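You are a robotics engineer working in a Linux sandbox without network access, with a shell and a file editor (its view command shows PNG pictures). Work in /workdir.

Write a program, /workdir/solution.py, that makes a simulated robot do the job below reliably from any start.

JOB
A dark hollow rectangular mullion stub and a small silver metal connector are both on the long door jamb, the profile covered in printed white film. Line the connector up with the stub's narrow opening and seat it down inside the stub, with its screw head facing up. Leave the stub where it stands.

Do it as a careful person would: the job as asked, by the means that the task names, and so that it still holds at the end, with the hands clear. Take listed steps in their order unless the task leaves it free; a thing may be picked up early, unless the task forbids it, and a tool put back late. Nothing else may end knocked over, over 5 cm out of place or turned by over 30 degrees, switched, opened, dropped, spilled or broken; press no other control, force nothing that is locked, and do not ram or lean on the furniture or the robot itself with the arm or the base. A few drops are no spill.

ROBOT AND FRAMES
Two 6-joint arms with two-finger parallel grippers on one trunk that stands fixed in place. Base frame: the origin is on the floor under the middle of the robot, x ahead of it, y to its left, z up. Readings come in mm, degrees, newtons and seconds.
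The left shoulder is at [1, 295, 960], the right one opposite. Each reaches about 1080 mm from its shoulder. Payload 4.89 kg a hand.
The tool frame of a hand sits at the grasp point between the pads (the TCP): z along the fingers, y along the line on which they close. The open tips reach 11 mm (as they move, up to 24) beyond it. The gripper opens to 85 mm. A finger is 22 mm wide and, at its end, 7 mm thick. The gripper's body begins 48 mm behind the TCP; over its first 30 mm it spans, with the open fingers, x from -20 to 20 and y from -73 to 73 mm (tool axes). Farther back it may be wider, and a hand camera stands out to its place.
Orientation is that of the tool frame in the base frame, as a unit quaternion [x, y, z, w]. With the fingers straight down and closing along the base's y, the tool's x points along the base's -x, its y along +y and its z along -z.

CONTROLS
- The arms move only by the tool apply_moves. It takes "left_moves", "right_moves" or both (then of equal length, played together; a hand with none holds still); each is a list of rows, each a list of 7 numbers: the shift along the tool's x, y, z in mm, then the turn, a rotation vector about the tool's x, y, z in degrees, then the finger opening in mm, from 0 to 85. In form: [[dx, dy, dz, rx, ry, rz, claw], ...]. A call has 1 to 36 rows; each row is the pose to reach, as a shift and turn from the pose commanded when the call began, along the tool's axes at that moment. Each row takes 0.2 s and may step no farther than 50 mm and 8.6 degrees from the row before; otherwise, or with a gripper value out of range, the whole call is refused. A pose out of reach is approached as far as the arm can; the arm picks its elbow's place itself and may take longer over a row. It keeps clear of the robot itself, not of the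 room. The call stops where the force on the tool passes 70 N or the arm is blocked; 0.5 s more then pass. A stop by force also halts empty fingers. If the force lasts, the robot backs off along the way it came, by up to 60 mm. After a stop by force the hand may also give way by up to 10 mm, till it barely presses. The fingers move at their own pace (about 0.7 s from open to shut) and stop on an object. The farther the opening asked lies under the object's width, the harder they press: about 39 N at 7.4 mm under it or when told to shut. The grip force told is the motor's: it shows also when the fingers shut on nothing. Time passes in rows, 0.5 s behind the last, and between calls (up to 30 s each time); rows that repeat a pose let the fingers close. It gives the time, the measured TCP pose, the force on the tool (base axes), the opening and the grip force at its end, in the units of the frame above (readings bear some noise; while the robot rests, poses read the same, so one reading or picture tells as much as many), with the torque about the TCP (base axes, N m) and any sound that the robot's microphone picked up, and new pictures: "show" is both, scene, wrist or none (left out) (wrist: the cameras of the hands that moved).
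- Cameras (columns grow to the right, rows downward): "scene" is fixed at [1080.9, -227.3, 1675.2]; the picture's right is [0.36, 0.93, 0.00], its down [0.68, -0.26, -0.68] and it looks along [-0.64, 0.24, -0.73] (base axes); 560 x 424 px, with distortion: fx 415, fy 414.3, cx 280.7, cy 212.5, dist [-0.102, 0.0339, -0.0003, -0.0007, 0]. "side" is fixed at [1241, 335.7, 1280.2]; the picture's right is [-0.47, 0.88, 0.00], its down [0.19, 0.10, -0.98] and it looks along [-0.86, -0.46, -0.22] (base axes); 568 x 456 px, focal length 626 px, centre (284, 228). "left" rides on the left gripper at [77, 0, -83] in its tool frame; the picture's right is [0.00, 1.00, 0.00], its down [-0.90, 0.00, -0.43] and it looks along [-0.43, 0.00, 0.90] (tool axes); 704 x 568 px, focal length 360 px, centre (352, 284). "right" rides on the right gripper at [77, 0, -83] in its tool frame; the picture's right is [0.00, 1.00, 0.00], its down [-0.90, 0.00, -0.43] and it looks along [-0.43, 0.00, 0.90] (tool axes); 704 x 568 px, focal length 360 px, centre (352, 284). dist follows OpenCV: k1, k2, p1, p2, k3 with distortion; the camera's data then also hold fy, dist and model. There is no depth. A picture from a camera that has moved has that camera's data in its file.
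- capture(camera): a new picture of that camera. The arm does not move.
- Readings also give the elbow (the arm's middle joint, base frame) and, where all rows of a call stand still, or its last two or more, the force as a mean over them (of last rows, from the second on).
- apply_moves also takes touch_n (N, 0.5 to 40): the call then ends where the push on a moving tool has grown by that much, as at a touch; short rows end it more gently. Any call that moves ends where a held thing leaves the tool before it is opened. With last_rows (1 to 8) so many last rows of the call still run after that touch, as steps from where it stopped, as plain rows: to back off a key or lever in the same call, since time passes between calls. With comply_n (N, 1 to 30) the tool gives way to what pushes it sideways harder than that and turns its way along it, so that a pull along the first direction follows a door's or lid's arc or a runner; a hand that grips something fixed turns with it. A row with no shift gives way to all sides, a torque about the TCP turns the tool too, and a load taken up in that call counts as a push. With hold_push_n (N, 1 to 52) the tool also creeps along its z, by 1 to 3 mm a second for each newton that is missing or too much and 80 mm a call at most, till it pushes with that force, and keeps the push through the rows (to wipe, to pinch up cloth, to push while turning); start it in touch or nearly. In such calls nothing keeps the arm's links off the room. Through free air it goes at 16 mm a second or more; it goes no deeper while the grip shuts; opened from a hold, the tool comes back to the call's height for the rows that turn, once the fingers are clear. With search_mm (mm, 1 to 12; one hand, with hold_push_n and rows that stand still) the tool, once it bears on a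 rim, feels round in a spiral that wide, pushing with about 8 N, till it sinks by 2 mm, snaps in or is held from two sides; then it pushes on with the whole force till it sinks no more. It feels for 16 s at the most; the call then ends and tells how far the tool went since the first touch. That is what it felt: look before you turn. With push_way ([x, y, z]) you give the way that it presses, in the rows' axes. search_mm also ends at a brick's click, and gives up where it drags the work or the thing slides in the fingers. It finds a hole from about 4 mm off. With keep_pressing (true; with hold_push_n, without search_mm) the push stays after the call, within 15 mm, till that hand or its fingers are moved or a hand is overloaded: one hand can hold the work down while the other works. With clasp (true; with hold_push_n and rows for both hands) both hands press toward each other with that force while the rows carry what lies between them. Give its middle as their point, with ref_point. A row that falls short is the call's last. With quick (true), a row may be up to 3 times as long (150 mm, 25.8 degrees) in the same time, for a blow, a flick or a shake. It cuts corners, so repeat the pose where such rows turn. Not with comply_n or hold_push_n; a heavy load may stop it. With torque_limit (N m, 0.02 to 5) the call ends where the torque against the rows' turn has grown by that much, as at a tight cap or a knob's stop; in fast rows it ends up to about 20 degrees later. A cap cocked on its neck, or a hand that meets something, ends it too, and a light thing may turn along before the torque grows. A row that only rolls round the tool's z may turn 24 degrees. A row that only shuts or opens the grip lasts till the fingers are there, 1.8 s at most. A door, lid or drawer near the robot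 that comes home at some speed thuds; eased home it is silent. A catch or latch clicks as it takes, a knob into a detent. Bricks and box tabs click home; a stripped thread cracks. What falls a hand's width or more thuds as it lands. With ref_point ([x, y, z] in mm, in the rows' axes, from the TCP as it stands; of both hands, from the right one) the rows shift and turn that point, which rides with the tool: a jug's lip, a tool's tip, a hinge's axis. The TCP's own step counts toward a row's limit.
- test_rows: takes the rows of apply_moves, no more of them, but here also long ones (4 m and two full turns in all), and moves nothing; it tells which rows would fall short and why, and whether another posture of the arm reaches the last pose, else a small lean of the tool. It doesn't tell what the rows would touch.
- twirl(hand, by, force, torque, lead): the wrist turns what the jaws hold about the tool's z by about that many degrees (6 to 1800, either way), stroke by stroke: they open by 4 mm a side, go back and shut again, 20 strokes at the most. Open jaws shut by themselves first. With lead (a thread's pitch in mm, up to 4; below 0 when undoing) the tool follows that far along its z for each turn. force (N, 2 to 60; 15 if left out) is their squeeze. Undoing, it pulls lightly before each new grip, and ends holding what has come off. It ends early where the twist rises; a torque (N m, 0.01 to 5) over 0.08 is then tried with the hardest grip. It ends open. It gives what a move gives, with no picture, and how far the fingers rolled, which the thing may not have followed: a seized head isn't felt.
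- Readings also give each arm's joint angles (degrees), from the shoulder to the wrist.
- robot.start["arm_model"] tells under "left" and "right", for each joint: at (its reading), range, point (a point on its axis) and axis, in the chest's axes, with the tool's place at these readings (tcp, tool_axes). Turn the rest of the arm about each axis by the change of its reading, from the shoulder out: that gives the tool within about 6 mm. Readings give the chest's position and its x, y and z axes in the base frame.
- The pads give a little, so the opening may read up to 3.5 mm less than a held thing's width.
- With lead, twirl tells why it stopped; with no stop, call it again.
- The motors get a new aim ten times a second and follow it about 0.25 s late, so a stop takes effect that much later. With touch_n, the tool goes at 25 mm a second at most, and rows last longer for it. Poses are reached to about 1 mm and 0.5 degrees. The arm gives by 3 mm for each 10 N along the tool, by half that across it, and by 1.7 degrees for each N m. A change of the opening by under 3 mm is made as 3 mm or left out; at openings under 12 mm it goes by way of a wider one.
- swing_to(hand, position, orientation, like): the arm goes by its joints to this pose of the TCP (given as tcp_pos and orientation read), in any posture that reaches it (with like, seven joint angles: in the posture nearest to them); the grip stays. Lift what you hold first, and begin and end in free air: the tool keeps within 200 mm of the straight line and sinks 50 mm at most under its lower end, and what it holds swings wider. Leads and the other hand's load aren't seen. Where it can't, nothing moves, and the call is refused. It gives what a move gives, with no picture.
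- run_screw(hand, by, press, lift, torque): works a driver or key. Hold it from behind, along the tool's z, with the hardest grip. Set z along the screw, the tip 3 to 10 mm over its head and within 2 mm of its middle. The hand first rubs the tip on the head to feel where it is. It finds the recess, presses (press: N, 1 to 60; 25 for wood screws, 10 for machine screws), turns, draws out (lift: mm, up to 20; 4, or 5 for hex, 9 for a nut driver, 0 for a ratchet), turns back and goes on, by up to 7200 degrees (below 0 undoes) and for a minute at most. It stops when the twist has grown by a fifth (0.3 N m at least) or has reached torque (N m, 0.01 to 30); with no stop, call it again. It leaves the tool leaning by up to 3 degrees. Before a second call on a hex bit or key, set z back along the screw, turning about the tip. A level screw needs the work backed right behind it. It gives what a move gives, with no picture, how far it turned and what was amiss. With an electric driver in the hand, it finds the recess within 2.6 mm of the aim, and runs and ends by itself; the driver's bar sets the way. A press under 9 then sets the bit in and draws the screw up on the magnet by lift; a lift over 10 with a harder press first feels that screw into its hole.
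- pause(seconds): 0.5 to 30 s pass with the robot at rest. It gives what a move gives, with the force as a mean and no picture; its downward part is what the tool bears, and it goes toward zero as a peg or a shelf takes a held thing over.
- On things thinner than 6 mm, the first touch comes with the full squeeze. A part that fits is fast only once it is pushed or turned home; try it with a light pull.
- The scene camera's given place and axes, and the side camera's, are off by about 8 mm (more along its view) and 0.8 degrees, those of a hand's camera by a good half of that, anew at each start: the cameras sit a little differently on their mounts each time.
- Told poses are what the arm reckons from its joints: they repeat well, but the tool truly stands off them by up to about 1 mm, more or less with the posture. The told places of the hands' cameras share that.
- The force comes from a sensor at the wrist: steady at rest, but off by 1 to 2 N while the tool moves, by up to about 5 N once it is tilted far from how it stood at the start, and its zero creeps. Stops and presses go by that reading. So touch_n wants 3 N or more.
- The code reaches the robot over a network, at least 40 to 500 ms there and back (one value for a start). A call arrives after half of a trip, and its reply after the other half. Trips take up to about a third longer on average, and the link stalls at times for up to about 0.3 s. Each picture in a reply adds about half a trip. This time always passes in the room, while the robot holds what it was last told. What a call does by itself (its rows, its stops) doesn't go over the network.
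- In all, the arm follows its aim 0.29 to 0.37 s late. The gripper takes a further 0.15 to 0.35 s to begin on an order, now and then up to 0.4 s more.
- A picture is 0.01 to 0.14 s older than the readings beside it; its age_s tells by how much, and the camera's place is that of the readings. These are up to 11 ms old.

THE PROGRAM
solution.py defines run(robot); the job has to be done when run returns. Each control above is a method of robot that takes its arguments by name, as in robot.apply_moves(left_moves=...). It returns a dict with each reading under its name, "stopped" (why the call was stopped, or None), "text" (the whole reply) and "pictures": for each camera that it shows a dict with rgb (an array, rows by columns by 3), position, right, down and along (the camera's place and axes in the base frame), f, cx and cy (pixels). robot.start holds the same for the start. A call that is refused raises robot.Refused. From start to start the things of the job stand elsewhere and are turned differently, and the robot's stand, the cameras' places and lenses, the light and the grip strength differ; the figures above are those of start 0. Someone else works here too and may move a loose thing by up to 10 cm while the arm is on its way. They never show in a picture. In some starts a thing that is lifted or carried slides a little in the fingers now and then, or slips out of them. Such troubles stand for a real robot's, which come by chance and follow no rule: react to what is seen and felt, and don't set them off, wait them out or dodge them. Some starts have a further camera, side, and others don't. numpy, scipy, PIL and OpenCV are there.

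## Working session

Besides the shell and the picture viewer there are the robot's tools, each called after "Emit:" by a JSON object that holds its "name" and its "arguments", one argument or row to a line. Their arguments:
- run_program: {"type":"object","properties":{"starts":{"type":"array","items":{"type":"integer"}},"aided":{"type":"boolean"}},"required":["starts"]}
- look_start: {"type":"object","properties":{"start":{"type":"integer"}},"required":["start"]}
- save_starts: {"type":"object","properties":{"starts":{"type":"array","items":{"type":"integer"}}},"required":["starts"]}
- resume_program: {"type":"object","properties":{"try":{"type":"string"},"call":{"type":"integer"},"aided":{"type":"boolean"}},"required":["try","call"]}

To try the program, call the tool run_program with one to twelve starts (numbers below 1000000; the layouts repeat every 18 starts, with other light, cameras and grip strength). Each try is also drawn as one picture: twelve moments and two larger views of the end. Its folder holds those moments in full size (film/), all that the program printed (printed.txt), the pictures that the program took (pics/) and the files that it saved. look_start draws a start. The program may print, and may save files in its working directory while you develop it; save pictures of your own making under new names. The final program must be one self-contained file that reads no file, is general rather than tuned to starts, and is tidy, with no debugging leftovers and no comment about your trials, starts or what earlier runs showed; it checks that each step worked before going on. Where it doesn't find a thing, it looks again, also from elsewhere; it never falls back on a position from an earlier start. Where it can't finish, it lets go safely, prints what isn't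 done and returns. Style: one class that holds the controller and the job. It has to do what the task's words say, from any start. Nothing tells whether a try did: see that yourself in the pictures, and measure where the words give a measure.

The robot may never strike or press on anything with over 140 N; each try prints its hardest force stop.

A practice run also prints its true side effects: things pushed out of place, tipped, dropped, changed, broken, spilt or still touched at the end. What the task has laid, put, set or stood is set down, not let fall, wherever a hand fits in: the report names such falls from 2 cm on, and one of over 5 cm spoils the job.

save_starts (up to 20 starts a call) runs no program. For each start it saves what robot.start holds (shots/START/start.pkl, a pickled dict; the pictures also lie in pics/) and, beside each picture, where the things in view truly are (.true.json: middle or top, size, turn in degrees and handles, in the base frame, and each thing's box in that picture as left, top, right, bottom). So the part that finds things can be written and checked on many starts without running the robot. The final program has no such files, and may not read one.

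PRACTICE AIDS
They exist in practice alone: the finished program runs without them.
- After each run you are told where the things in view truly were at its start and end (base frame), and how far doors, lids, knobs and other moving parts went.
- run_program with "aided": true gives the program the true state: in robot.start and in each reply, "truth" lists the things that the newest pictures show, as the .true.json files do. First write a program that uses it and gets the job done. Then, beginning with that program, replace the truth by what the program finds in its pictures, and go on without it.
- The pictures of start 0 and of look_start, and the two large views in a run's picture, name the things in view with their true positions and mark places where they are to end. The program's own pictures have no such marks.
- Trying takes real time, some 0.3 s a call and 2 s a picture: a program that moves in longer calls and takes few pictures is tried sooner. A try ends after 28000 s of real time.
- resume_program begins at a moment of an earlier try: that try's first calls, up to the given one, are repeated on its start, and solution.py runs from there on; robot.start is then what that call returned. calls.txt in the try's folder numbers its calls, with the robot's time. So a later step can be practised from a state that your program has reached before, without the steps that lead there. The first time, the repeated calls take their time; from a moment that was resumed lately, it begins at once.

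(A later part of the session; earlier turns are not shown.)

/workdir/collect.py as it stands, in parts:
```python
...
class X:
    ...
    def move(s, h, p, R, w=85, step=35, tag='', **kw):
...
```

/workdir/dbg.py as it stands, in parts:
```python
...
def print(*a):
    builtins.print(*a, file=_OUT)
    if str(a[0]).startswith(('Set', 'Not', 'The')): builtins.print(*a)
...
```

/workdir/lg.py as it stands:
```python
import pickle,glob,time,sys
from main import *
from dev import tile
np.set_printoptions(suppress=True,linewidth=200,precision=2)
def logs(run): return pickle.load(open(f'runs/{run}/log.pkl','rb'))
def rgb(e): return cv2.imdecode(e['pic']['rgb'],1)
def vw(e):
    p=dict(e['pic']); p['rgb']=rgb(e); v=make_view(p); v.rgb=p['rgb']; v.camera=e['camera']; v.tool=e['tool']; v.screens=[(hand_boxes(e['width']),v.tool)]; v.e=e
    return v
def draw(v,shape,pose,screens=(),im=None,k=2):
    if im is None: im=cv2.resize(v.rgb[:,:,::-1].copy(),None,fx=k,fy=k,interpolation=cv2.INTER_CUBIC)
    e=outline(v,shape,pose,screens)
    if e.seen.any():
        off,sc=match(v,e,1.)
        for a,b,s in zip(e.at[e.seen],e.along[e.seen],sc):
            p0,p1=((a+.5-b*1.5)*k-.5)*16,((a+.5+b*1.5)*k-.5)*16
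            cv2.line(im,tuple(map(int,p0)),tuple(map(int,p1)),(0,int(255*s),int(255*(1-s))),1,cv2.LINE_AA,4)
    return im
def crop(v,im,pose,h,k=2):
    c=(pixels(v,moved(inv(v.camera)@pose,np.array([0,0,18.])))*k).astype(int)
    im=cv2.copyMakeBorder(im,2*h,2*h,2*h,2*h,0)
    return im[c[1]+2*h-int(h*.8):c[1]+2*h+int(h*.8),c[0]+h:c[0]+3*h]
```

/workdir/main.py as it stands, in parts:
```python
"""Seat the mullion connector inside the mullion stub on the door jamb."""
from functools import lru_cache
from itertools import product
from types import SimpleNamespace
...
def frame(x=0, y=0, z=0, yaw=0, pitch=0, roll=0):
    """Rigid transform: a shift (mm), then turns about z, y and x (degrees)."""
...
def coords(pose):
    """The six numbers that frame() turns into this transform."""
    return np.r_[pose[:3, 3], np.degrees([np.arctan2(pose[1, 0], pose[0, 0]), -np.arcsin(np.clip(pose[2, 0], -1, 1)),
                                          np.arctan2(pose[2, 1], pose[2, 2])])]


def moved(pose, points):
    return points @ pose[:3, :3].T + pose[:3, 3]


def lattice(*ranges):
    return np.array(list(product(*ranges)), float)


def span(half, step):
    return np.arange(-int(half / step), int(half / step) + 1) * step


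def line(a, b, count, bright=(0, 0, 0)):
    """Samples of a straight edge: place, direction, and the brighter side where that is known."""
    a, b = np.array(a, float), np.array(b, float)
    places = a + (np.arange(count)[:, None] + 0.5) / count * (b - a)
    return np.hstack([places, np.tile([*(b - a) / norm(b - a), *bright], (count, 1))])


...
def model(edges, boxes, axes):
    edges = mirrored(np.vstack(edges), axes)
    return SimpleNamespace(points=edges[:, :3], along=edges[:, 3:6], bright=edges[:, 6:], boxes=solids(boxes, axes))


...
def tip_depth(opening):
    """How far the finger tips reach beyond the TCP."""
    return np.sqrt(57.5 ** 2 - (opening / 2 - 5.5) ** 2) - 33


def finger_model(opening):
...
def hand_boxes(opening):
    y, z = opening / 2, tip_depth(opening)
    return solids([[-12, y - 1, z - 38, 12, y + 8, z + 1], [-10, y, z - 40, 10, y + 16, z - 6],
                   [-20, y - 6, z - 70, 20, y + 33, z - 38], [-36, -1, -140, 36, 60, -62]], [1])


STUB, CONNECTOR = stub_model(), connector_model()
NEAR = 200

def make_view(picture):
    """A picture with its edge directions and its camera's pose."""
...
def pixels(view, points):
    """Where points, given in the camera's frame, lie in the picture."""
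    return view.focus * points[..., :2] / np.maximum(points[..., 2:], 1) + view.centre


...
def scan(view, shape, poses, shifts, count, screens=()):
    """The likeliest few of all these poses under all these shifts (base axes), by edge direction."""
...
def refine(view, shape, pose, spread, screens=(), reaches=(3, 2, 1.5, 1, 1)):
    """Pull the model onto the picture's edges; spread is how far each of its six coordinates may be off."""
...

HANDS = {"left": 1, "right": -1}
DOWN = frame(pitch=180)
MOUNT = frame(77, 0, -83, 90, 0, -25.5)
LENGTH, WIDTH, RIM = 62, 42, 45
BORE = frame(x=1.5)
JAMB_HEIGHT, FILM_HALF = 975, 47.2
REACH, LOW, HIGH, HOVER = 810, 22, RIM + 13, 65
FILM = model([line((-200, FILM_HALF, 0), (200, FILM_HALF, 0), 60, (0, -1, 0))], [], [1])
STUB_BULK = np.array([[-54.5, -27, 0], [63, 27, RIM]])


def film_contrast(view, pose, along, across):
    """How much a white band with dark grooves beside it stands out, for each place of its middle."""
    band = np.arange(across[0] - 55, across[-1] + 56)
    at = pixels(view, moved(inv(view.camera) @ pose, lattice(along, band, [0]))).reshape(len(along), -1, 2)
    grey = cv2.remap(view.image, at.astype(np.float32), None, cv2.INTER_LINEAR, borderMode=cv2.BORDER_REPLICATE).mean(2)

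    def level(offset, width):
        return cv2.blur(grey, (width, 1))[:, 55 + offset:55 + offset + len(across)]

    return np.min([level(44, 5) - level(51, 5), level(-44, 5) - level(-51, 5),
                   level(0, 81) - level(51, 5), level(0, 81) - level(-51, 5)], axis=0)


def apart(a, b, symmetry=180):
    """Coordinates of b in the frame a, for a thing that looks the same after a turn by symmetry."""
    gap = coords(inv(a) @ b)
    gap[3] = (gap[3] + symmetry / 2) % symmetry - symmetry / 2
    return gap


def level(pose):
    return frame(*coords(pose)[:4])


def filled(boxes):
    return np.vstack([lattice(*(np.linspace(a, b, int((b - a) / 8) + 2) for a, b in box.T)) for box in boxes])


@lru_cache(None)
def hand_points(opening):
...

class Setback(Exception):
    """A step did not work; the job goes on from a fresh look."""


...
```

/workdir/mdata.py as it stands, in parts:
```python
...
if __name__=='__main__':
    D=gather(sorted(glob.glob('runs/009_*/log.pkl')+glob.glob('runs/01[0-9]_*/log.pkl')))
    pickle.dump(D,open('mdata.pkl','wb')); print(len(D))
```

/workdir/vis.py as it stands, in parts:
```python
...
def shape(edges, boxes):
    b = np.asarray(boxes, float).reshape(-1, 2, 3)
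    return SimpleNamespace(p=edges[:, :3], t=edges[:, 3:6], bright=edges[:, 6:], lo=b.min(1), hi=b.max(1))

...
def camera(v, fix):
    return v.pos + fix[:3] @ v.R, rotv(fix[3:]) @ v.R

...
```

View /workdir/v/a.png

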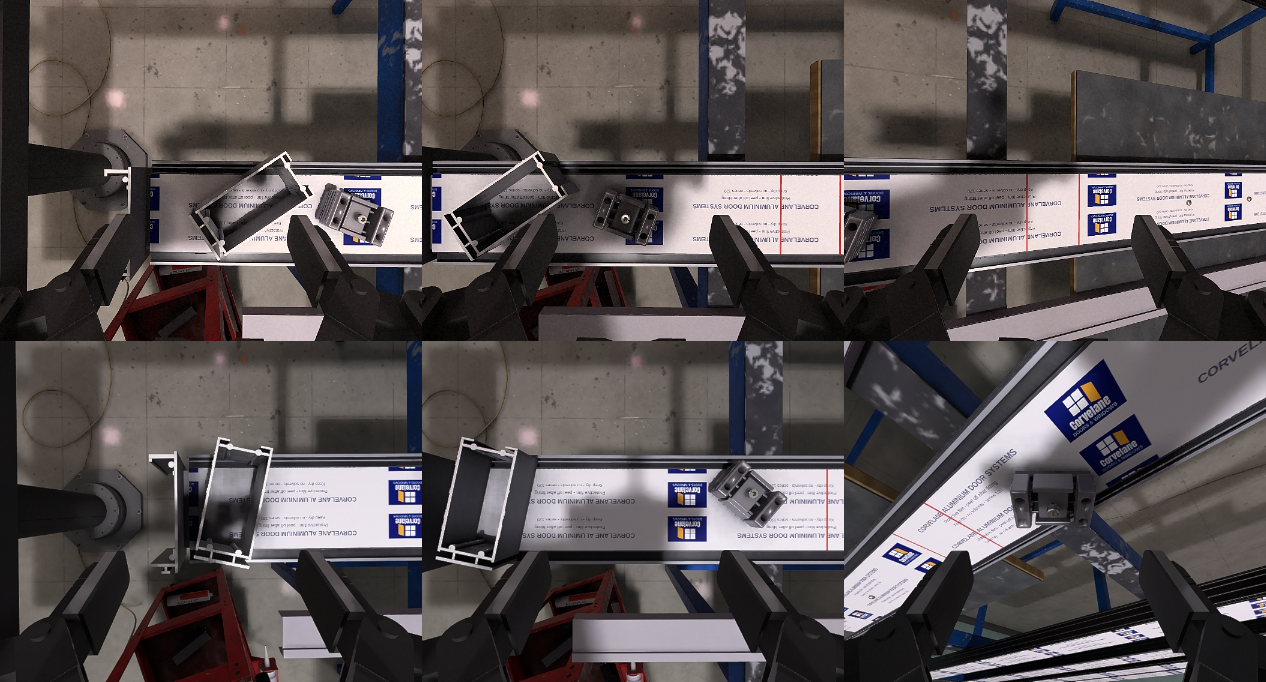

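```bash
cd /workdir && cp main.py main_v1.py && python - <<'E'
src=open('main.py').read()
head=src[:src.index('HANDS = {"left": 1')]
tail='''HANDS = {"left": 1, "right": -1}
DOWN = frame(pitch=180)
MOUNT = frame(77, 0, -83, 90, 0, -25.5)
LENGTH, WIDTH, RIM = 62, 42, 45
BORE = frame(x=1.2)
JAMB_HEIGHT, FILM_HALF = 975, 47.2
REACH, LOW, HIGH, HOVER = 810, 22, RIM + 13, 65
FILM = model([line((-200, FILM_HALF, 0), (200, FILM_HALF, 0), 60, (0, -1, 0))], [], [1])
STUB_BULK = np.array([[-56, -27.1, 0], [62.2, 27.1, RIM]])
VIEWPOINTS = [("right", -35, 260), ("left", 35, 260), ("right", -70, 200), ("left", 70, 200)]


def film_contrast(view, pose, along, across):
    """How much a white band with dark grooves beside it stands out, for each place of its middle."""
    band = np.arange(across[0] - 55, across[-1] + 56)
    at = pixels(view, moved(inv(view.camera) @ pose, lattice(along, band, [0]))).reshape(len(along), -1, 2)
    grey = cv2.remap(view.image, at.astype(np.float32), None, cv2.INTER_LINEAR, borderMode=cv2.BORDER_REPLICATE)

    def strip(offset, width):
        return cv2.blur(grey.mean(2), (width, 1))[:, 55 + offset:55 + offset + len(across)]

    left, right, middle = strip(51, 5), strip(-51, 5), strip(0, 81)
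    return np.min([strip(44, 5) - left, strip(-44, 5) - right, middle - left, middle - right], axis=0).clip(0)


def find_jamb(view):
    """The jamb's pose, with x along it from the nearest place where its film is seen; or None."""
    across, tries = span(160, 1), []
    for yaw in span(12, 1):
        pose = frame(view.camera[0, 3] + 90, view.camera[1, 3], JAMB_HEIGHT, yaw)
        contrast = film_contrast(view, pose, span(150, 10), across).mean(0)
        tries.append((contrast.max(), pose @ frame(y=across[contrast.argmax()])))
    contrast, pose = max(tries, key=lambda entry: entry[0])
    fit = refine(view, FILM, pose, [0.01, 3, 3, 1, 0.01, 0.01], view.screens)
    if contrast < 1 or fit.quality < 0.4:
        return None
    along = np.arange(-330, 100, 5)
    plain = film_contrast(view, fit.pose, along, [0])[:, 0] > 0.3 * contrast
    return fit.pose @ frame(x=along[np.convolve(plain, np.ones(3), "valid").argmax()])


def level(pose, height=0):
    """The pose without its lean, stood upright about its point at this height."""
    return frame(*coords(pose @ frame(z=height))[:4]) @ frame(z=-height)


def best_fit(view, shape, hits, screens):
    """The best of these rough poses of a thing that stands level, or None if none is convincing."""
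    def fit(pose):
        return refine(view, shape, pose, [4, 4, 4, 4, 0.5, 0.5], screens)

    fits = [fit(pose) for _, pose in sorted(hits, key=lambda hit: -hit[0])[:12]]
    best = max((f for f in fits if f.share > 0.3), key=lambda f: f.quality, default=None)
    if best and shape is STUB:
        best = max(best, *(fit(best.pose @ frame(x, yaw=180)) for x in (0, 3, 6)), key=lambda f: f.quality)
    if not best or best.quality < CONVINCING:
        return None
    best.pose = level(best.pose, np.median(shape.points[:, 2]))
    return best


def search(view, shape, jamb, screens=(), heights=(0,)):
    """Look for a thing along all of the jamb that this picture shows."""
    hits, screens = [], [*view.screens, *screens]
    for x, z in product(range(-180, 720, 90), heights):
        place = jamb @ frame(x, 0, z)
        at = pixels(view, moved(inv(view.camera), place[:3, 3]))
        if (np.abs(at - view.centre) < view.centre + 60).all():
            poses = [place @ frame(yaw=yaw) for yaw in range(0, 360 if shape is STUB else 180, 6)]
            hits += scan(view, shape, poses, lattice(span(46, 2.5), span(60, 2.5), [0]), 8)
    return best_fit(view, shape, hits, screens)


def track(view, shape, pose, screens=()):
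    """Look for a thing about where it was."""
    screens = [*view.screens, *screens]
    poses = [level(pose) @ frame(yaw=yaw) for yaw in span(6, 2)]
    hits = scan(view, shape, poses, lattice(span(12, 1), span(12, 1), span(4, 2)), 4, screens)
    return best_fit(view, shape, hits, screens)


def clearest(fits):
    """The pose from the fit that shows most of its thing, or None."""
    best = max((fit for fit in fits if fit and fit.share > 0.55), key=lambda f: f.quality * f.share, default=None)
    return best and best.pose


def apart(a, b, symmetry=180):
    """Coordinates of b in the frame a, for a thing that looks the same after a turn by symmetry."""
    gap = coords(inv(a) @ b)
    gap[3] = (gap[3] + symmetry / 2) % symmetry - symmetry / 2
    return gap


def facing(pose, like):
    """The pose or its half turn, whichever is nearer to the other one."""
    return pose if pose[:3, 0] @ like[:3, 0] > 0 else pose @ frame(yaw=180)


def filled(boxes):
    return np.vstack([lattice(*(np.linspace(a, b, int((b - a) / 8) + 2) for a, b in box.T)) for box in boxes])


@lru_cache(None)
def hand_points(opening):
    return filled([*hand_boxes(opening), np.array([[40, -28, -120], [105, 28, -66]])])


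CONNECTOR_POINTS = filled([np.array([[-31, -21, 0], [31, 21, 30]])])
JOINT_POINTS = np.array([frame(yaw=a, pitch=b)[:3, 0] * 64 for a, b in lattice(span(180, 15), range(0, 91, 15))])


def posture(hand, tool):
    """For a tool pose: the arm's stretch and heading, its last joint's angle and the places of its wrist joints."""
    side, fingers = HANDS[hand], tool[:3, 2]
    base = np.array([60, 420 * side, 960])
    wrist = tool[:3, 3] - 242 * fingers - base
    heading = np.arctan2(wrist[1], wrist[0]) + side * np.arcsin(134 / max(norm(wrist[:2]), 134))
    shoulder = np.array([-np.sin(heading), np.cos(heading), 0])
    link = np.cross(fingers, shoulder)
    link /= norm(link)
    joints = np.cumsum([wrist, -100 * link, side * 134 * shoulder], axis=0)
    return SimpleNamespace(stretch=norm(joints[2]), heading=np.degrees(heading), joints=base + joints,
                           twist=np.degrees(np.arctan2(link @ tool[:3, 1], -link @ tool[:3, 0])))


def reachable(hand, tool):
    arm = posture(hand, tool)
    return arm.stretch <= REACH - 6 and abs(arm.twist) <= 162


def arm_points(hand, tool, opening):
    return np.vstack([moved(tool, hand_points(opening)), *(j + JOINT_POINTS for j in posture(hand, tool).joints)])


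def to_aim(hand, tool):
    """A tool pose as six coordinates, its yaw counted so that the wrist stays clear of its end stops."""
    aim, heading = coords(tool @ DOWN), posture(hand, tool).heading
    aim[3] = heading + (aim[3] - heading + 180) % 360 - 180
    return aim


def between(hand, a, b, pace):
    """Tool poses after a and up to b, in steps no longer than pace."""
    a, b = to_aim(hand, a), to_aim(hand, b)
    count = int(max(norm(b[:3] - a[:3]) / pace, norm(b[3:] - a[3:]) / 5.5)) + 1
    return [frame(*aim) @ DOWN for aim in np.linspace(a, b, count + 1)[1:]]


def make_grip(hand, turn, tilt):
    """A way to hold the connector: by its ends (a turn of +-90) or by its cheeks (0 or 180).

    A positive tilt leans the hand so that its camera comes over the connector, which gives the better view.
    """
    width, height = (LENGTH, 24) if turn % 180 else (WIDTH, 21)
    tool = frame(0, 0, height, turn, tilt) @ DOWN @ frame(z=10 - tip_depth(width))
    return SimpleNamespace(hand=hand, turn=turn, width=width, tool=tool, cost=max(tilt, -1.5 * tilt))


def approach(tool):
    """Tool poses from the place for looking down to the grip."""
    return [tool @ frame(z=HOVER * share / tool[2, 2]) for share in (1, 0.7, 0.4, 0.2, 0)]


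class Setback(Exception):
    """A step did not work; the job goes on from a fresh look."""


class ConnectorJob:
    def __init__(self, robot):
        self.robot = robot
        self.readings = dict(robot.start)
        self.opening = dict.fromkeys(HANDS, 85)
        self.mounts = {hand: [] for hand in HANDS}
        self.viewpoints = cycle(VIEWPOINTS)
        self.failures = Counter()
        self.hand = self.grip = self.held = None
        self.jamb = self.stub = self.connector = None

    # Moving

    def tool(self):
        pose = frame(*self.readings[self.hand + "_tcp_pos"])
        pose[:3, :3] = Rotation.from_quat(self.readings[self.hand + "_orientation"]).as_matrix()
        return pose

    def width(self):
        return self.readings[self.hand + "_gripper_width"]

    def send(self, rows, **options):
        rows = [[*map(float, row), float(self.opening[self.hand])] for row in rows]
        self.readings.update(self.robot.apply_moves(**{self.hand + "_moves": rows}, **options))
        return self.readings["stopped"]

    def set_fingers(self, opening):
        self.opening[self.hand] = opening
        self.send(np.zeros((3, 6)))

    def follow(self, stations, pace=30, origin=None, **options):
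        """Take the tool through these poses; tells whether a touch ended the move."""
        origin = self.tool() if origin is None else origin
        tools = [self.within_reach(tool) for a, b in zip([origin, *stations], stations)
                 for tool in between(self.hand, a, b, pace)]
        while tools:
            rows = []
            while tools and len(rows) < 36:
                step = inv(origin) @ tools[0]
                turn = Rotation.from_matrix(step[:3, :3]).as_rotvec(degrees=True)
                if rows and norm(turn) > 85:
                    break
                rows.append([*step[:3, 3], *turn])
                last = tools.pop(0)
            stopped = self.send(rows, **options)
            self.check_hold()
            if stopped and "touch_n" in options:
                return True
            origin = self.tool()
            if stopped or norm(origin[:3, 3] - last[:3, 3]) > 5:
                raise Setback(f"the {self.hand} arm did not get there ({stopped})")
        return False

    def within_reach(self, tool):
        inward = np.array([60, 420 * HANDS[self.hand]]) - tool[:2, 3]
        while posture(self.hand, tool).stretch > REACH + 2:
            tool = frame(*inward / norm(inward)) @ tool
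        return tool

    def travel(self, target):
        """Go to a pose, passing well above everything on the jamb."""
        here = self.tool()
        if norm(here[:3, 3] - target[:3, 3]) < 25 and norm(apart(here, target, 360)[3:]) < 15:
            self.follow([target])
        else:
            self.follow([aloft(here), aloft(target), target])

    def park(self):
        self.travel(frame(330, 400 * HANDS[self.hand], 1280) @ DOWN)

    def use(self, hand):
        """Make this the working hand, with the other one out of its way."""
        if hand != self.hand:
            self.hand = next(other for other in HANDS if other != hand)
            self.park()
            self.hand = hand

    def check_hold(self):
        if self.held is not None and self.width() < self.grip.width - 5:
            self.release(3.5)
            raise Setback("the connector slipped out of the fingers")

    def release(self, margin):
        self.held = None
        self.set_fingers(self.grip.width + margin)

    # Seeing

    def look(self):
        """A picture from the working hand; the open fingers in it show how its camera really sits."""
        self.readings.update(self.robot.pause(seconds=0.5))
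        self.check_hold()
        view = make_view(self.robot.capture(camera=self.hand)["pictures"][self.hand])
        view.tool = view.camera @ inv(MOUNT)
        view.screens = [(hand_boxes(self.width()), view.tool)]
        mounts = self.mounts[self.hand]
        if self.width() > 83:
            fingers = finger_model(self.width())
            shifts = lattice(span(14, 1.3), span(14, 1.3), span(24, 2)) @ view.camera[:3, :3].T
            (_, guess), = scan(view, fingers, [view.tool], shifts, 1)
            fit = refine(view, fingers, guess, [3, 3, 3, 0.3, 0.3, 0.3])
            if fit.quality > 0.55:
                mounts.append(coords(inv(fit.pose) @ view.camera))
        if mounts:
            view.camera = view.tool @ frame(*np.median(mounts, axis=0))
        return view

    def look_from(self, x, y, height, lean):
        """Look down at the jamb from this place of the camera, leaning the view away from the robot."""
        turned = frame(pitch=-lean) @ frame(yaw=90 * HANDS[self.hand], pitch=25.5) @ DOWN
        self.opening[self.hand] = 85
        self.travel(frame(*np.array([x, y, JAMB_HEIGHT + height]) - moved(turned, MOUNT[:3, 3])) @ turned)
        return self.look()

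    def survey(self):
        """Find the jamb, the stub and the connector from above; where one is missing, look from elsewhere."""
        for attempt in range(len(VIEWPOINTS)):
            hand, y, height = next(self.viewpoints) if attempt or not self.hand else (self.hand, 35 * HANDS[self.hand], 260)
            self.use(hand)
            views = [self.look_from(x, y, height, lean) for x, lean in ((590, 0), (760, 0), (880, 20))]
            jambs = [jamb for jamb in (self.jamb, *map(find_jamb, views)) if jamb is not None]
            if not jambs:
                continue
            self.jamb = min(jambs, key=lambda jamb: jamb[0, 3])
            self.stub = clearest(search(view, STUB, self.jamb) for view in views)
            if self.stub is None:
                continue
            for height in (0, RIM):
                self.connector = clearest(search(view, CONNECTOR, self.jamb, [(STUB.boxes, self.stub)], [height])
                                          for view in views)
                if self.connector is not None:
                    return
        raise Setback("the stub was not found" if self.stub is None else "no upright connector was found")

    def see_connector(self, view):
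        """Update the places of the loose connector and, if it is in view, of the stub."""
        stub = clearest([track(view, STUB, self.stub)])
        self.stub = self.stub if stub is None else stub
        screens = [(STUB.boxes, self.stub)]
        part = track(view, CONNECTOR, self.connector, screens) or search(view, CONNECTOR, self.jamb, screens)
        if not part:
            raise Setback("the connector is not where it was")
        self.connector = facing(part.pose, self.connector)

    def see_held(self, view):
        """Measure how the connector sits between the pads, and return its pose."""
        shifts = lattice(span(10, 0.7), span(1.4, 0.7), span(14, 0.7)) @ view.tool[:3, :3].T
        spread = [1, 3, 3, 0.7, 0.4, 0.7] if self.grip.width == LENGTH else [3, 1, 3, 0.7, 0.7, 0.4]
        fits = {}
        for turn in span(16, 8):
            (_, guess), = scan(view, CONNECTOR, [view.tool @ frame(pitch=turn) @ inv(self.grip.tool)], shifts, 1, view.screens)
            fits[turn] = refine(view, CONNECTOR, guess, spread, view.screens)
        fit = fits[0]
        if fit.quality < max(0.45, *(other.quality - 0.08 for other in fits.values())):
            raise Setback("the connector does not sit square in the fingers")
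        self.held = inv(fit.pose) @ view.tool
        return fit.pose

    def seated(self):
        gap = np.abs(apart(self.stub @ BORE, self.connector))
        return bool((gap[:4] < [19, 6, 5, 9]).all())

    # Planning

    def clearance(self, points):
        """The least gap between these points and the stub or the channel across the jamb's near end."""
        local = moved(inv(self.stub), points)
        along, _, up = moved(inv(self.jamb), points).T
        return min(np.maximum(STUB_BULK[0] - local, local - STUB_BULK[1]).max(1).min(),
                   np.maximum(along, up - RIM).min())

    def can_grip(self, grip, part):
        way = approach(part @ grip.tool)
        if not all(reachable(grip.hand, tool) for tool in way):
            return False
        points = np.vstack([arm_points(grip.hand, way[-1], grip.width),
                            *(arm_points(grip.hand, tool, grip.width + 16) for tool in way)])
        return self.clearance(points) > 3 and points[:, 2].min() > part[2, 3] + 2

    def route(self, grip, held, start, goal):
        """Tool poses that carry the connector to above the goal: low over the jamb, high near what stands on it."""
        tools, near = [], []
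        for tool in (start @ held, *between(grip.hand, start @ held, goal @ held, 20)):
            load = moved(tool @ inv(held), CONNECTOR_POINTS)
            down = np.array([0, 0, goal[2, 3] - load[:, 2].min()])
            tools.append(frame(*down) @ tool)
            points = np.vstack([load, arm_points(grip.hand, tool, grip.width)])
            near.append(self.clearance(points + down + [0, 0, LOW - 8]) < 6)
        return [frame(z=HIGH if any(near[max(k - 1, 0):k + 2]) else LOW) @ tool for k, tool in enumerate(tools)]

    def can_carry(self, grip, start, goal):
        return reachable(grip.hand, goal @ grip.tool) and all(
            reachable(grip.hand, tool) and self.clearance(arm_points(grip.hand, tool, grip.width)) > 6
            for tool in self.route(grip, grip.tool, start, goal))

    def effort(self, grip):
        return grip.cost + 3 * (grip.hand != self.hand) + 12 * self.failures[grip.hand, grip.turn]

    def plan_insertion(self, part):
        """The easiest way to take the connector by its ends straight into the stub, if there is one."""
        plans = []
        for hand, turn, tilt, flip in product(HANDS, (-90, 90), span(15, 5), (0, 180)):
            grip, goal = make_grip(hand, turn, tilt), self.stub @ BORE @ frame(yaw=flip)
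            swing = abs(to_aim(hand, goal @ grip.tool)[3] - to_aim(hand, part @ grip.tool)[3])
            stretch = max(posture(hand, place @ grip.tool).stretch for place in (part, goal))
            cost = self.effort(grip) + swing / 20 + max(0, stretch - 740) / 15
            plans.append(SimpleNamespace(grip=grip, goal=goal, cost=cost, final=True))
        return next((plan for plan in sorted(plans, key=lambda plan: plan.cost)
                     if self.can_grip(plan.grip, part) and self.can_carry(plan.grip, part, plan.goal)), None)

    def plan_fetch(self, part):
        """A way to shift the connector along the jamb to where it can be taken by its ends, or else nearer."""
        grips = [make_grip(*choice) for choice in product(HANDS, (-90, 0, 90, 180), span(55, 5))]
        grips, plans = [grip for grip in grips if self.can_grip(grip, part)], []
        for x in range(60, 520, 20):
            spot = frame(*moved(self.jamb, np.array([x, 0, 0])), coords(part)[3])
            if self.clearance(moved(spot, CONNECTOR_POINTS)) < 15:
                continue
            then = self.plan_insertion(spot)
            if then or spot[0, 3] < part[0, 3] - 25:
                cost = then.cost + norm(spot[:3, 3] - part[:3, 3]) / 15 if then else 1000 + x
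                plans += [SimpleNamespace(grip=grip, goal=spot, final=False,
                                          cost=cost + self.effort(grip) + 10 * (grip.width == WIDTH)) for grip in grips]
        for plan in sorted(plans, key=lambda plan: plan.cost):
            if self.can_grip(plan.grip, plan.goal) and self.can_carry(plan.grip, part, plan.goal):
                return plan
        raise Setback("neither hand can get at the connector")

    # The job

    def aim(self):
        """Bring a hand over the connector, planning anew as long as that turns out to lie elsewhere."""
        for _ in range(5):
            expected = self.connector
            plan = self.plan_insertion(expected) or self.plan_fetch(expected)
            self.grip = plan.grip
            self.use(plan.grip.hand)
            self.opening[self.hand] = 85
            self.travel(approach(expected @ plan.grip.tool)[0])
            view = self.look()
            self.see_connector(view)
            gap = apart(expected, self.connector)
            if norm(gap[:3]) < 8 and abs(gap[3]) < 5:
                return plan, view.tool
        raise Setback("the connector does not stay in one place")

    def pick(self, origin):
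        way, expected = approach(self.connector @ self.grip.tool), self.connector
        self.opening[self.hand] = self.grip.width + 16
        self.follow(way[1:3], 15, origin)
        if self.follow(way[3:], 5, touch_n=5):
            raise Setback("the fingers touched something on the way down")
        part = track(self.look(), CONNECTOR, expected, [(STUB.boxes, self.stub)])
        if not part or norm(apart(expected, part.pose)[:4]) > 6:
            raise Setback("the connector is not between the fingers")
        self.set_fingers(self.grip.width - 9)
        if abs(self.width() - self.grip.width) > 3.5:
            self.release(16)
            raise Setback("the fingers did not close on the connector")
        self.held = self.grip.tool

    def route_to(self, goal):
        return self.route(self.grip, self.held, self.tool() @ inv(self.held), goal)

    def carry(self, goal):
        self.follow(self.route_to(goal)[:1], 10)
        self.see_held(self.look())
        self.follow(self.route_to(goal), 22)

    def lower(self, goal, origin=None):
        """Lower the connector on to the goal till it touches; tells whether it got all the way down."""
        touched = self.follow([goal @ frame(z=-10) @ self.held], 4, origin, touch_n=4)
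        return touched and (self.tool() @ inv(self.held))[2, 3] - goal[2, 3] < 12

    def set_down(self, spot):
        if not self.lower(spot):
            raise Setback("the connector did not come to stand on the jamb")
        self.connector = spot
        self.release(16)
        self.follow(approach(self.tool())[::-1], 15)

    def line_up(self, goal):
        """Bring the connector just over the bore by what the hand's camera shows of both."""
        for _ in range(5):
            view = self.look()
            part = self.see_held(view)
            screens = [(CONNECTOR.boxes, part)]
            stub = track(view, STUB, self.stub, screens) or search(view, STUB, self.jamb, screens)
            if not stub:
                raise Setback("the stub is not where it was")
            self.stub = stub.pose
            goal = facing(self.stub @ BORE, goal)
            gap = np.abs(apart(goal, part))
            if gap[[0, 1, 3]].max() < 2 and gap[2] < RIM + 10:
                self.follow([goal @ frame(z=RIM + 3) @ self.held], 4, view.tool)
                return goal
            self.follow([goal @ frame(z=HIGH if norm(gap[:2]) > 15 else RIM + 7) @ self.held], 15, view.tool)
        raise Setback("the connector could not be lined up with the stub")

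    def insert(self, goal):
        for _ in range(4):
            goal = self.line_up(goal)
            if self.lower(goal):
                self.connector = goal
                self.release(3.5)
                self.follow([frame(z=HOVER) @ self.tool()], 8)
                self.set_fingers(85)
                self.see_connector(self.look())
                return
            print("The connector did not go down; lining it up again.")
            self.follow([goal @ frame(z=HIGH) @ self.held], 8)
        raise Setback("the connector does not go into the stub")

    def attempt(self):
        self.survey()
        for _ in range(5):
            if self.seated():
                return
            plan, origin = self.aim()
            self.pick(origin)
            self.carry(plan.goal)
            if plan.final:
                self.insert(plan.goal)
            else:
                self.set_down(plan.goal)
        raise Setback("the connector did not get into the stub")

    def withdraw(self):
        """Put whatever is held back where it stood, or else down where it is, and lift the hand clear."""
        with suppress(Setback, self.robot.Refused):
            if self.held is not None:
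                self.follow(self.route_to(self.connector), 22)
                self.set_down(self.connector)
        with suppress(Setback, self.robot.Refused):
            if self.held is not None:
                self.follow([frame(z=-HIGH - 10) @ self.tool()], 4, touch_n=4)
        with suppress(Setback, self.robot.Refused):
            if self.held is not None:
                self.release(3.5)
            self.follow([aloft(self.tool())], 10)

    def run(self):
        for _ in range(8):
            try:
                self.attempt()
                self.park()
                print("The connector is seated in the stub, screw head up.")
                return
            except (Setback, self.robot.Refused) as setback:
                print(f"Setback: {setback}.")
                if self.grip:
                    self.failures[self.grip.hand, self.grip.turn] += 1
                self.withdraw()
        print("Not done: the connector is not seated in the stub.")


def run(robot):
    ConnectorJob(robot).run()
'''
tail=tail.replace('''class Setback(Exception):''','''def aloft(tool):
    """The tool pose, raised if need be till it is well above everything on the jamb."""
    return frame(z=max(0, JAMB_HEIGHT + RIM + 55 - tool[2, 3])) @ tool


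class Setback(Exception):''')
head=head.replace('from functools import lru_cache\nfrom itertools import product','from collections import Counter\nfrom contextlib import suppress\nfrom functools import lru_cache\nfrom itertools import cycle, product').replace('NEAR = 200','NEAR, CONVINCING = 200, 0.48')
open('main.py','w').write(head+tail)
E
cat > tp.py <<'E'
from main import *
import time,pickle,sys
np.set_printoptions(suppress=True,linewidth=200,precision=0)
class R: start={}
L=pickle.load(open('lay.pkl','rb'))
def go(b,c,e):
    J=ConnectorJob(R); J.hand='right'; J.stub=frame(*b[:2],975,b[2]); J.jamb=frame(e[0],e[1],975)
    part=frame(*c[:2],975,c[2]); s=''; t0=time.process_time()
    for _ in range(4):
        try: p=J.plan_insertion(part) or J.plan_fetch(part)
        except Setback as e: s+=' FAIL'; break
        s+=' | %s %d %s -> %s'%(p.grip.hand,p.grip.width,coords(p.grip.tool@DOWN)[3:5],coords(p.goal)[[0,1,3]]); J.hand=p.grip.hand
        if p.final: break
        part=p.goal
    return s+' %.1f'%(time.process_time()-t0)
if __name__=='__main__':
  for k in sorted(L): print(k,L[k][1],go(*L[k]))
E
export OMP_NUM_THREADS=1; python tp.py
```

```text
0 [825.0, -8.0, 79.0]  | right 62 [-90. -10.] -> [600.  15. 108.] 0.0
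1 [991.0, 3.0, 43.0]  | right 42 [180.  40.] -> [774.   0.  43.] | right 62 [90. -0.] -> [649. -30.  -0.] 0.4
2 [902.0, -10.0, 172.0]  | right 42 [ 0. 25.] -> [764.   0. 172.] | right 62 [-90.  -0.] -> [581. -28. 133.] 0.5
3 [882.0, 16.0, 139.0]  | right 62 [90. 20.] -> [774.   0. 139.] | right 62 [-90.  -0.] -> [613.   7.  78.] 0.7
4 [736.0, -28.0, 17.0]  | right 62 [90. -0.] -> [590.  10. -26.] 0.0
5 [953.0, -59.0, 81.0]  | right 62 [90. 30.] -> [804. -50.  81.] | right 62 [90. -0.] -> [600. -37.  74.] 0.4
6 [905.0, 41.0, -116.0]  | left 62 [ 90. -15.] -> [698.  60. -73.] 0.0
7 [902.0, -39.0, -157.0]  | right 42 [180. -15.] -> [ 644.  -50. -157.] | right 62 [90. -0.] -> [747. -51. -96.] 0.5
8 [900.0, -27.0, 166.0]  | right 62 [90. 25.] -> [784.   0. 166.] | right 62 [90.  5.] -> [632.  -5. 159.] 0.4
9 [878.0, -36.0, -27.0]  | right 62 [ 90. -15.] -> [737. -35. -75.] 0.0
10 [751.0, -49.0, -21.0]  | right 62 [-90.  -0.] -> [632. -33.  34.] 0.0
11 [975.0, 47.0, -146.0]  | left 62 [-90.  35.] -> [ 804.   50. -146.] | left 62 [90. -0.] -> [ 589.   39. -133.] 0.4
12 [759.0, -12.0, -84.0]  | right 62 [90. -0.] -> [544.  22. -91.] 0.0
13 [940.0, 3.0, -85.0]  | left 62 [-90.  30.] -> [834.   0. -85.] | left 62 [-90.  10.] -> [704.  18.   1.] 0.4
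14 [960.0, 79.0, -83.0]  | left 62 [-90.  30.] -> [724.  50. -83.] | left 62 [90. 10.] -> [839.  60.  24.] 1.5
15 [946.0, 69.0, 122.0]  | left 42 [ 0. 30.] -> [794.  50. 122.] | left 62 [-90.  -0.] -> [ 650.   56. -148.] 0.5
16 [968.0, 10.0, 103.0]  | left 62 [90. 45.] -> [764.   0. 103.] | left 62 [-90.  -0.] -> [ 641.    4. -173.] 0.4
17 [959.0, 38.0, -11.0]  | right 42 [180.  50.] -> [784.   0. -11.] | right 62 [-90.   5.] -> [610. -20.  -0.] 0.5
```

```bash
cd /workdir && export OMP_NUM_THREADS=1 && cat > ev2.py <<'E'
from lg import *
LAY=pickle.load(open('lay.pkl','rb'))
import re
for run in sorted(glob.glob('runs/009_*')+glob.glob('runs/010_*')):
    L=logs(run[5:]); st=int(run.split('start')[1]); s=''
    for e in [e for e in L if e['tag']=='look_from'][:3]:
        j=find_jamb(vw(e)); s+=' | '+('None' if j is None else str((coords(j)[[0,1,3]]-[*LAY[st%18][2],0]).round(1)))
    print(st,s)
    g=None; prev=None
    for e in L[:22]:
        if e['held'] is None: g=None; continue
        if g is None:
            c=coords(e['held']@DOWN); g=make_grip('right',int(round(c[3]/90)*90),round(c[4]/5)*5)
        v=vw(e); T=e['truth'].get('conn')
        if T is None or e['truth']['tilt']>3: continue
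        shifts = lattice(span(10, 0.7), span(1.4, 0.7), span(14, 0.7)) @ v.tool[:3, :3].T
        spread = [1, 3, 3, 0.7, 0.4, 0.7] if g.width == LENGTH else [3, 1, 3, 0.7, 0.7, 0.4]
        fits={}
        for turn in span(16,8):
            (_, guess), = scan(v, CONNECTOR, [v.tool @ frame(pitch=turn) @ inv(g.tool)], shifts, 1, v.screens)
            fits[turn]=refine(v,CONNECTOR,guess,spread,v.screens)
        print('    ',e['tag'],g.width,round(c[4]),np.array([f.quality for f in fits.values()]),apart(T,fits[0].pose).round(1),'off',coords(inv(v.tool@inv(g.tool))@fits[0].pose)[:3].round(1))
E
python ev2.py
```

```text
0  | [ 4.3 -0.1 -0. ] | [93.6  0.  -0.1]
     carry 62 -10 [0.39 0.51 0.66 0.49 0.36] [-0.1  0.  -0.1 -0.1 -0.   0.2] off [-0.1 -1.3 -0.9]
     line_up 62 -10 [0.41 0.52 0.64 0.47 0.37] [ 0.4 -0.3  0.9  0.1  0.2 -0.5] off [-0.1 -1.1 -0.6]
     line_up 62 -10 [0.4  0.49 0.65 0.46 0.37] [0.5 0.4 0.7 0.2 0.1 0.6] off [-0.1 -1.3 -0.9]
1  | [35.2 -0.4  0. ] | [13.9 -0.7  0. ] | [139.6  -0.3  -0. ]
     carry 62 -40 [0.29 0.35 0.55 0.24 0.34] [-0.3  0.   0.6  0.5  0.2  0.4] off [ -0.2  -1.3 -17.1]
     carry 62 -5 [0.4  0.53 0.67 0.45 0.37] [-0.6 -0.1  0.3  0.3  0.   0.1] off [-0.1 -1.7 -1.2]
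     line_up 62 -5 [0.39 0.53 0.65 0.51 0.39] [-0.1 -0.2  1.   0.5  0.1  0.2] off [-0.  -1.4 -0.8]
14  | [ 6.  -0.2 -0.1] | [ 6.4  0.4 -0.1]
     carry 62 30 [0.45 0.59 0.75 0.56 0.46] [-1.6  0.7 -1.7  0.5  0.4  0.2] off [-0.3  0.6 -2.4]
     carry 62 -10 [0.4  0.51 0.64 0.48 0.37] [-1.8  0.5  0.5  0.5 -0.1  0.2] off [-0.1 -0.5 -0.3]
     line_up 62 -10 [0.43 0.58 0.69 0.52 0.41] [-1.2 -1.   0.4 -0.4 -0.3  0.3] off [-0.1 -0.6 -0.4]
     line_up 62 -10 [0.35 0.54 0.68 0.5  0.41] [-0.7 -1.6  0.4  0.3 -0.7  0.5] off [-0.1 -0.6 -0.3]
20  | [3.  0.2 0. ] | [44.7  0.3  0. ]
     carry 42 -20 [0.29 0.44 0.64 0.35 0.47] [ 0.2  0.4  0.6  0.1 -0.6  0.1] off [-1.   0.  -0.1]
21  | [89.3  0.2 -0. ] | [74.9  0.3 -0. ] | [90.4  0.3 -0.1]
     carry 62 -20 [0.31 0.39 0.59 0.41 0.28] [-0.   0.2  1.3  0.2 -0.1  0.1] off [-0.1 -3.5 -2.5]
23  | [28.   0.7  0.2] | [-1.7  0.3  0.1]
     carry 62 -30 [0.26 0.32 0.58 0.43 0.4 ] [ 0.8  0.   0.2 -0.3 -0.   0.3] off [ 0.  -2.   0.1]
     carry 62 0 [0.37 0.52 0.68 0.51 0.41] [ 0.3  0.9 -0.1  0.5  0.2  0.1] off [-0.   1.6 -1.2]
     line_up 62 0 [0.4  0.53 0.7  0.48 0.41] [ 0.2  0.5  0.4 -0.3  0.  -0.2] off [ 0.   1.4 -0.9]
     line_up 62 0 [0.41 0.52 0.71 0.43 0.4 ] [-0.5  0.5  0.2  0.2 -0.   0.4] off [-0.   1.3 -0.8]
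24  | [ 5.4 -1.   0.1] | [ 6.7 -0.2 -0.1] | [ 5.5 -1.2  0.1]
     carry 62 -15 [0.33 0.43 0.58 0.42 0.36] [-0.7 -0.6 -0.   0.6  0.2  0.4] off [ 0.  -1.9 -0.6]
     line_up 62 -15 [0.36 0.44 0.58 0.46 0.38] [ 0.1  0.6 -0.2  0.6  0.3  0.9] off [-0.1 -1.9 -8.8]
     line_up 62 -15 [0.36 0.46 0.6  0.44 0.37] [-0.4 -0.4 -0.4  0.6 -0.1  0.3] off [-0.1 -1.5 -8.6]
     line_up 62 -15 [0.35 0.44 0.57 0.45 0.37] [-0.   0.3 -0.7  0.5  0.2  1.4] off [-0.1 -1.8 -8.8]
     line_up 62 -15 [0.35 0.44 0.6  0.44 0.36] [-0.2  0.   0.3  0.6 -0.1  0.1] off [-0.  -1.6 -8.5]
     line_up 62 -15 [0.35 0.45 0.59 0.44 0.36] [-0.2  0.5 -0.1  0.1  0.  -0.3] off [-0.1 -1.5 -8.5]
25  | [6.1 0.5 0. ] | [-10.    0.7   0. ]
     carry 42 -15 [0.39 0.44 0.63 0.36 0.37] [ 0.6 -0.1 -0.4 -0.3  0.8  0.2] off [ 1.1  0.  -0.7]
     carry 62 0 [0.42 0.54 0.71 0.49 0.42] [ 0.7 -0.8  0.4  0.3  0.2 -0. ] off [ 0.1 -0.3 -0.2]
     line_up 62 0 [0.4  0.55 0.74 0.52 0.38] [-0.4 -0.5  0.3  0.  -0.  -0. ] off [ 0.1 -0.2 -0.2]
     line_up 62 0 [0.41 0.54 0.75 0.54 0.43] [-0.4 -1.   0.5  0.   0.  -0. ] off [ 0.1 -0.2 -0.2]
26  | [ 5.1 -0.4 -0.1] | [ 6.1 -0.3 -0.1]
     carry 42 20 [0.46 0.59 0.73 0.6  0.37] [ 1.3  0.2 -0.9 -0.6 -0.7 -0.2] off [1.9 0.  0.2]
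     carry 62 0 [0.4  0.52 0.71 0.47 0.38] [-0.3  0.4  0.7 -0.4  0.2 -0.2] off [ 0.  -0.7 -0.1]
     line_up 62 0 [0.41 0.52 0.72 0.52 0.39] [-0.1  1.   0.5  0.3 -0.1 -0.1] off [-0.  -0.5  0.1]
27  | [ 7.9 -0.1  0.4] | [-1.4 -1.5  0.4]
     carry 62 -15 [0.34 0.43 0.62 0.44 0.33] [-0.3 -0.3  0.6  0.8  0.2 -0. ] off [ 0.  -1.1  0.1]
     line_up 62 -15 [0.38 0.47 0.64 0.46 0.35] [-0.6 -0.9 -0.1 -0.  -0.2  0.1] off [ 0.  -0.9  0.2]
     line_up 62 -15 [0.38 0.45 0.65 0.46 0.31] [-0.2 -1.4  0.2 -0.  -0.2  0.1] off [ 0.  -0.9  0.2]
28  | [ 5.9  0.9 -0.5] | [ 6.6  1.8 -0.3] | [206.6  -0.    0. ]
29  | [ 1.7  0.1 -0.1] | [81.8  0.3 -0.1]
     carry 62 -35 [0.28 0.35 0.61 0.42 0.44] [ 2.1  1.4  0.6  0.1  0.1 -0. ] off [-0.  -1.5 -0.9]
     carry 62 0 [0.42 0.52 0.69 0.49 0.39] [ 1.4  1.3 -0.1  0.1 -0.3 -0.4] off [ 0.1 -0.4 -0.3]
     line_up 62 0 [0.42 0.56 0.71 0.53 0.42] [ 1.   0.8 -0.8 -0.2 -0.1  0.4] off [ 0.1 -0.6 -0.6]
     line_up 62 0 [0.41 0.56 0.72 0.49 0.41] [ 0.8  0.4 -0.6 -0.1 -0.5  0.1] off [ 0.  -0.3 -0.2]
30  | [ 3.7  1.5 -0.1]
     carry 62 0 [0.38 0.51 0.69 0.5  0.39] [-0.2 -0.  -0.1  0.2 -0.1  0.4] off [-0.  -1.  -0.6]
     line_up 62 0 [0.4  0.5  0.63 0.52 0.39] [-0.8  0.7 -0.1 -0.1 -0.   0.3] off [-0.1 -1.  -0.5]
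     line_up 62 0 [0.39 0.51 0.63 0.41 0.37] [-0.1 -0.  -0.2 -0.2 -0.3  1.9] off [-0.1 -1.  -0.5]
31  | None | [7.5 0.3 0.1] | None
     carry 62 30 [0.47 0.63 0.74 0.58 0.48] [-0.8  0.3 -2.7  0.1  0.   0. ] off [-0.2  0.1 -1.7]
     carry 62 -10 [0.36 0.51 0.64 0.46 0.36] [-1.2 -0.3 -0.5 -0.3  0.2  0.1] off [ 0.  -0.2 -0.7]
     line_up 62 -10 [0.39 0.52 0.68 0.47 0.37] [-0.2  1.5 -0.7  0.3  0.   0.1] off [ 0.  -0.2 -0.8]
     line_up 62 -10 [0.38 0.52 0.68 0.47 0.35] [ 0.   1.7 -0.3  0.3 -0.  -0.4] off [ 0.  -0.1 -0.7]
33  | [4.7 0.9 0. ] | [90.6  0.5  0.1] | [6.5 0.4 0.1]
```

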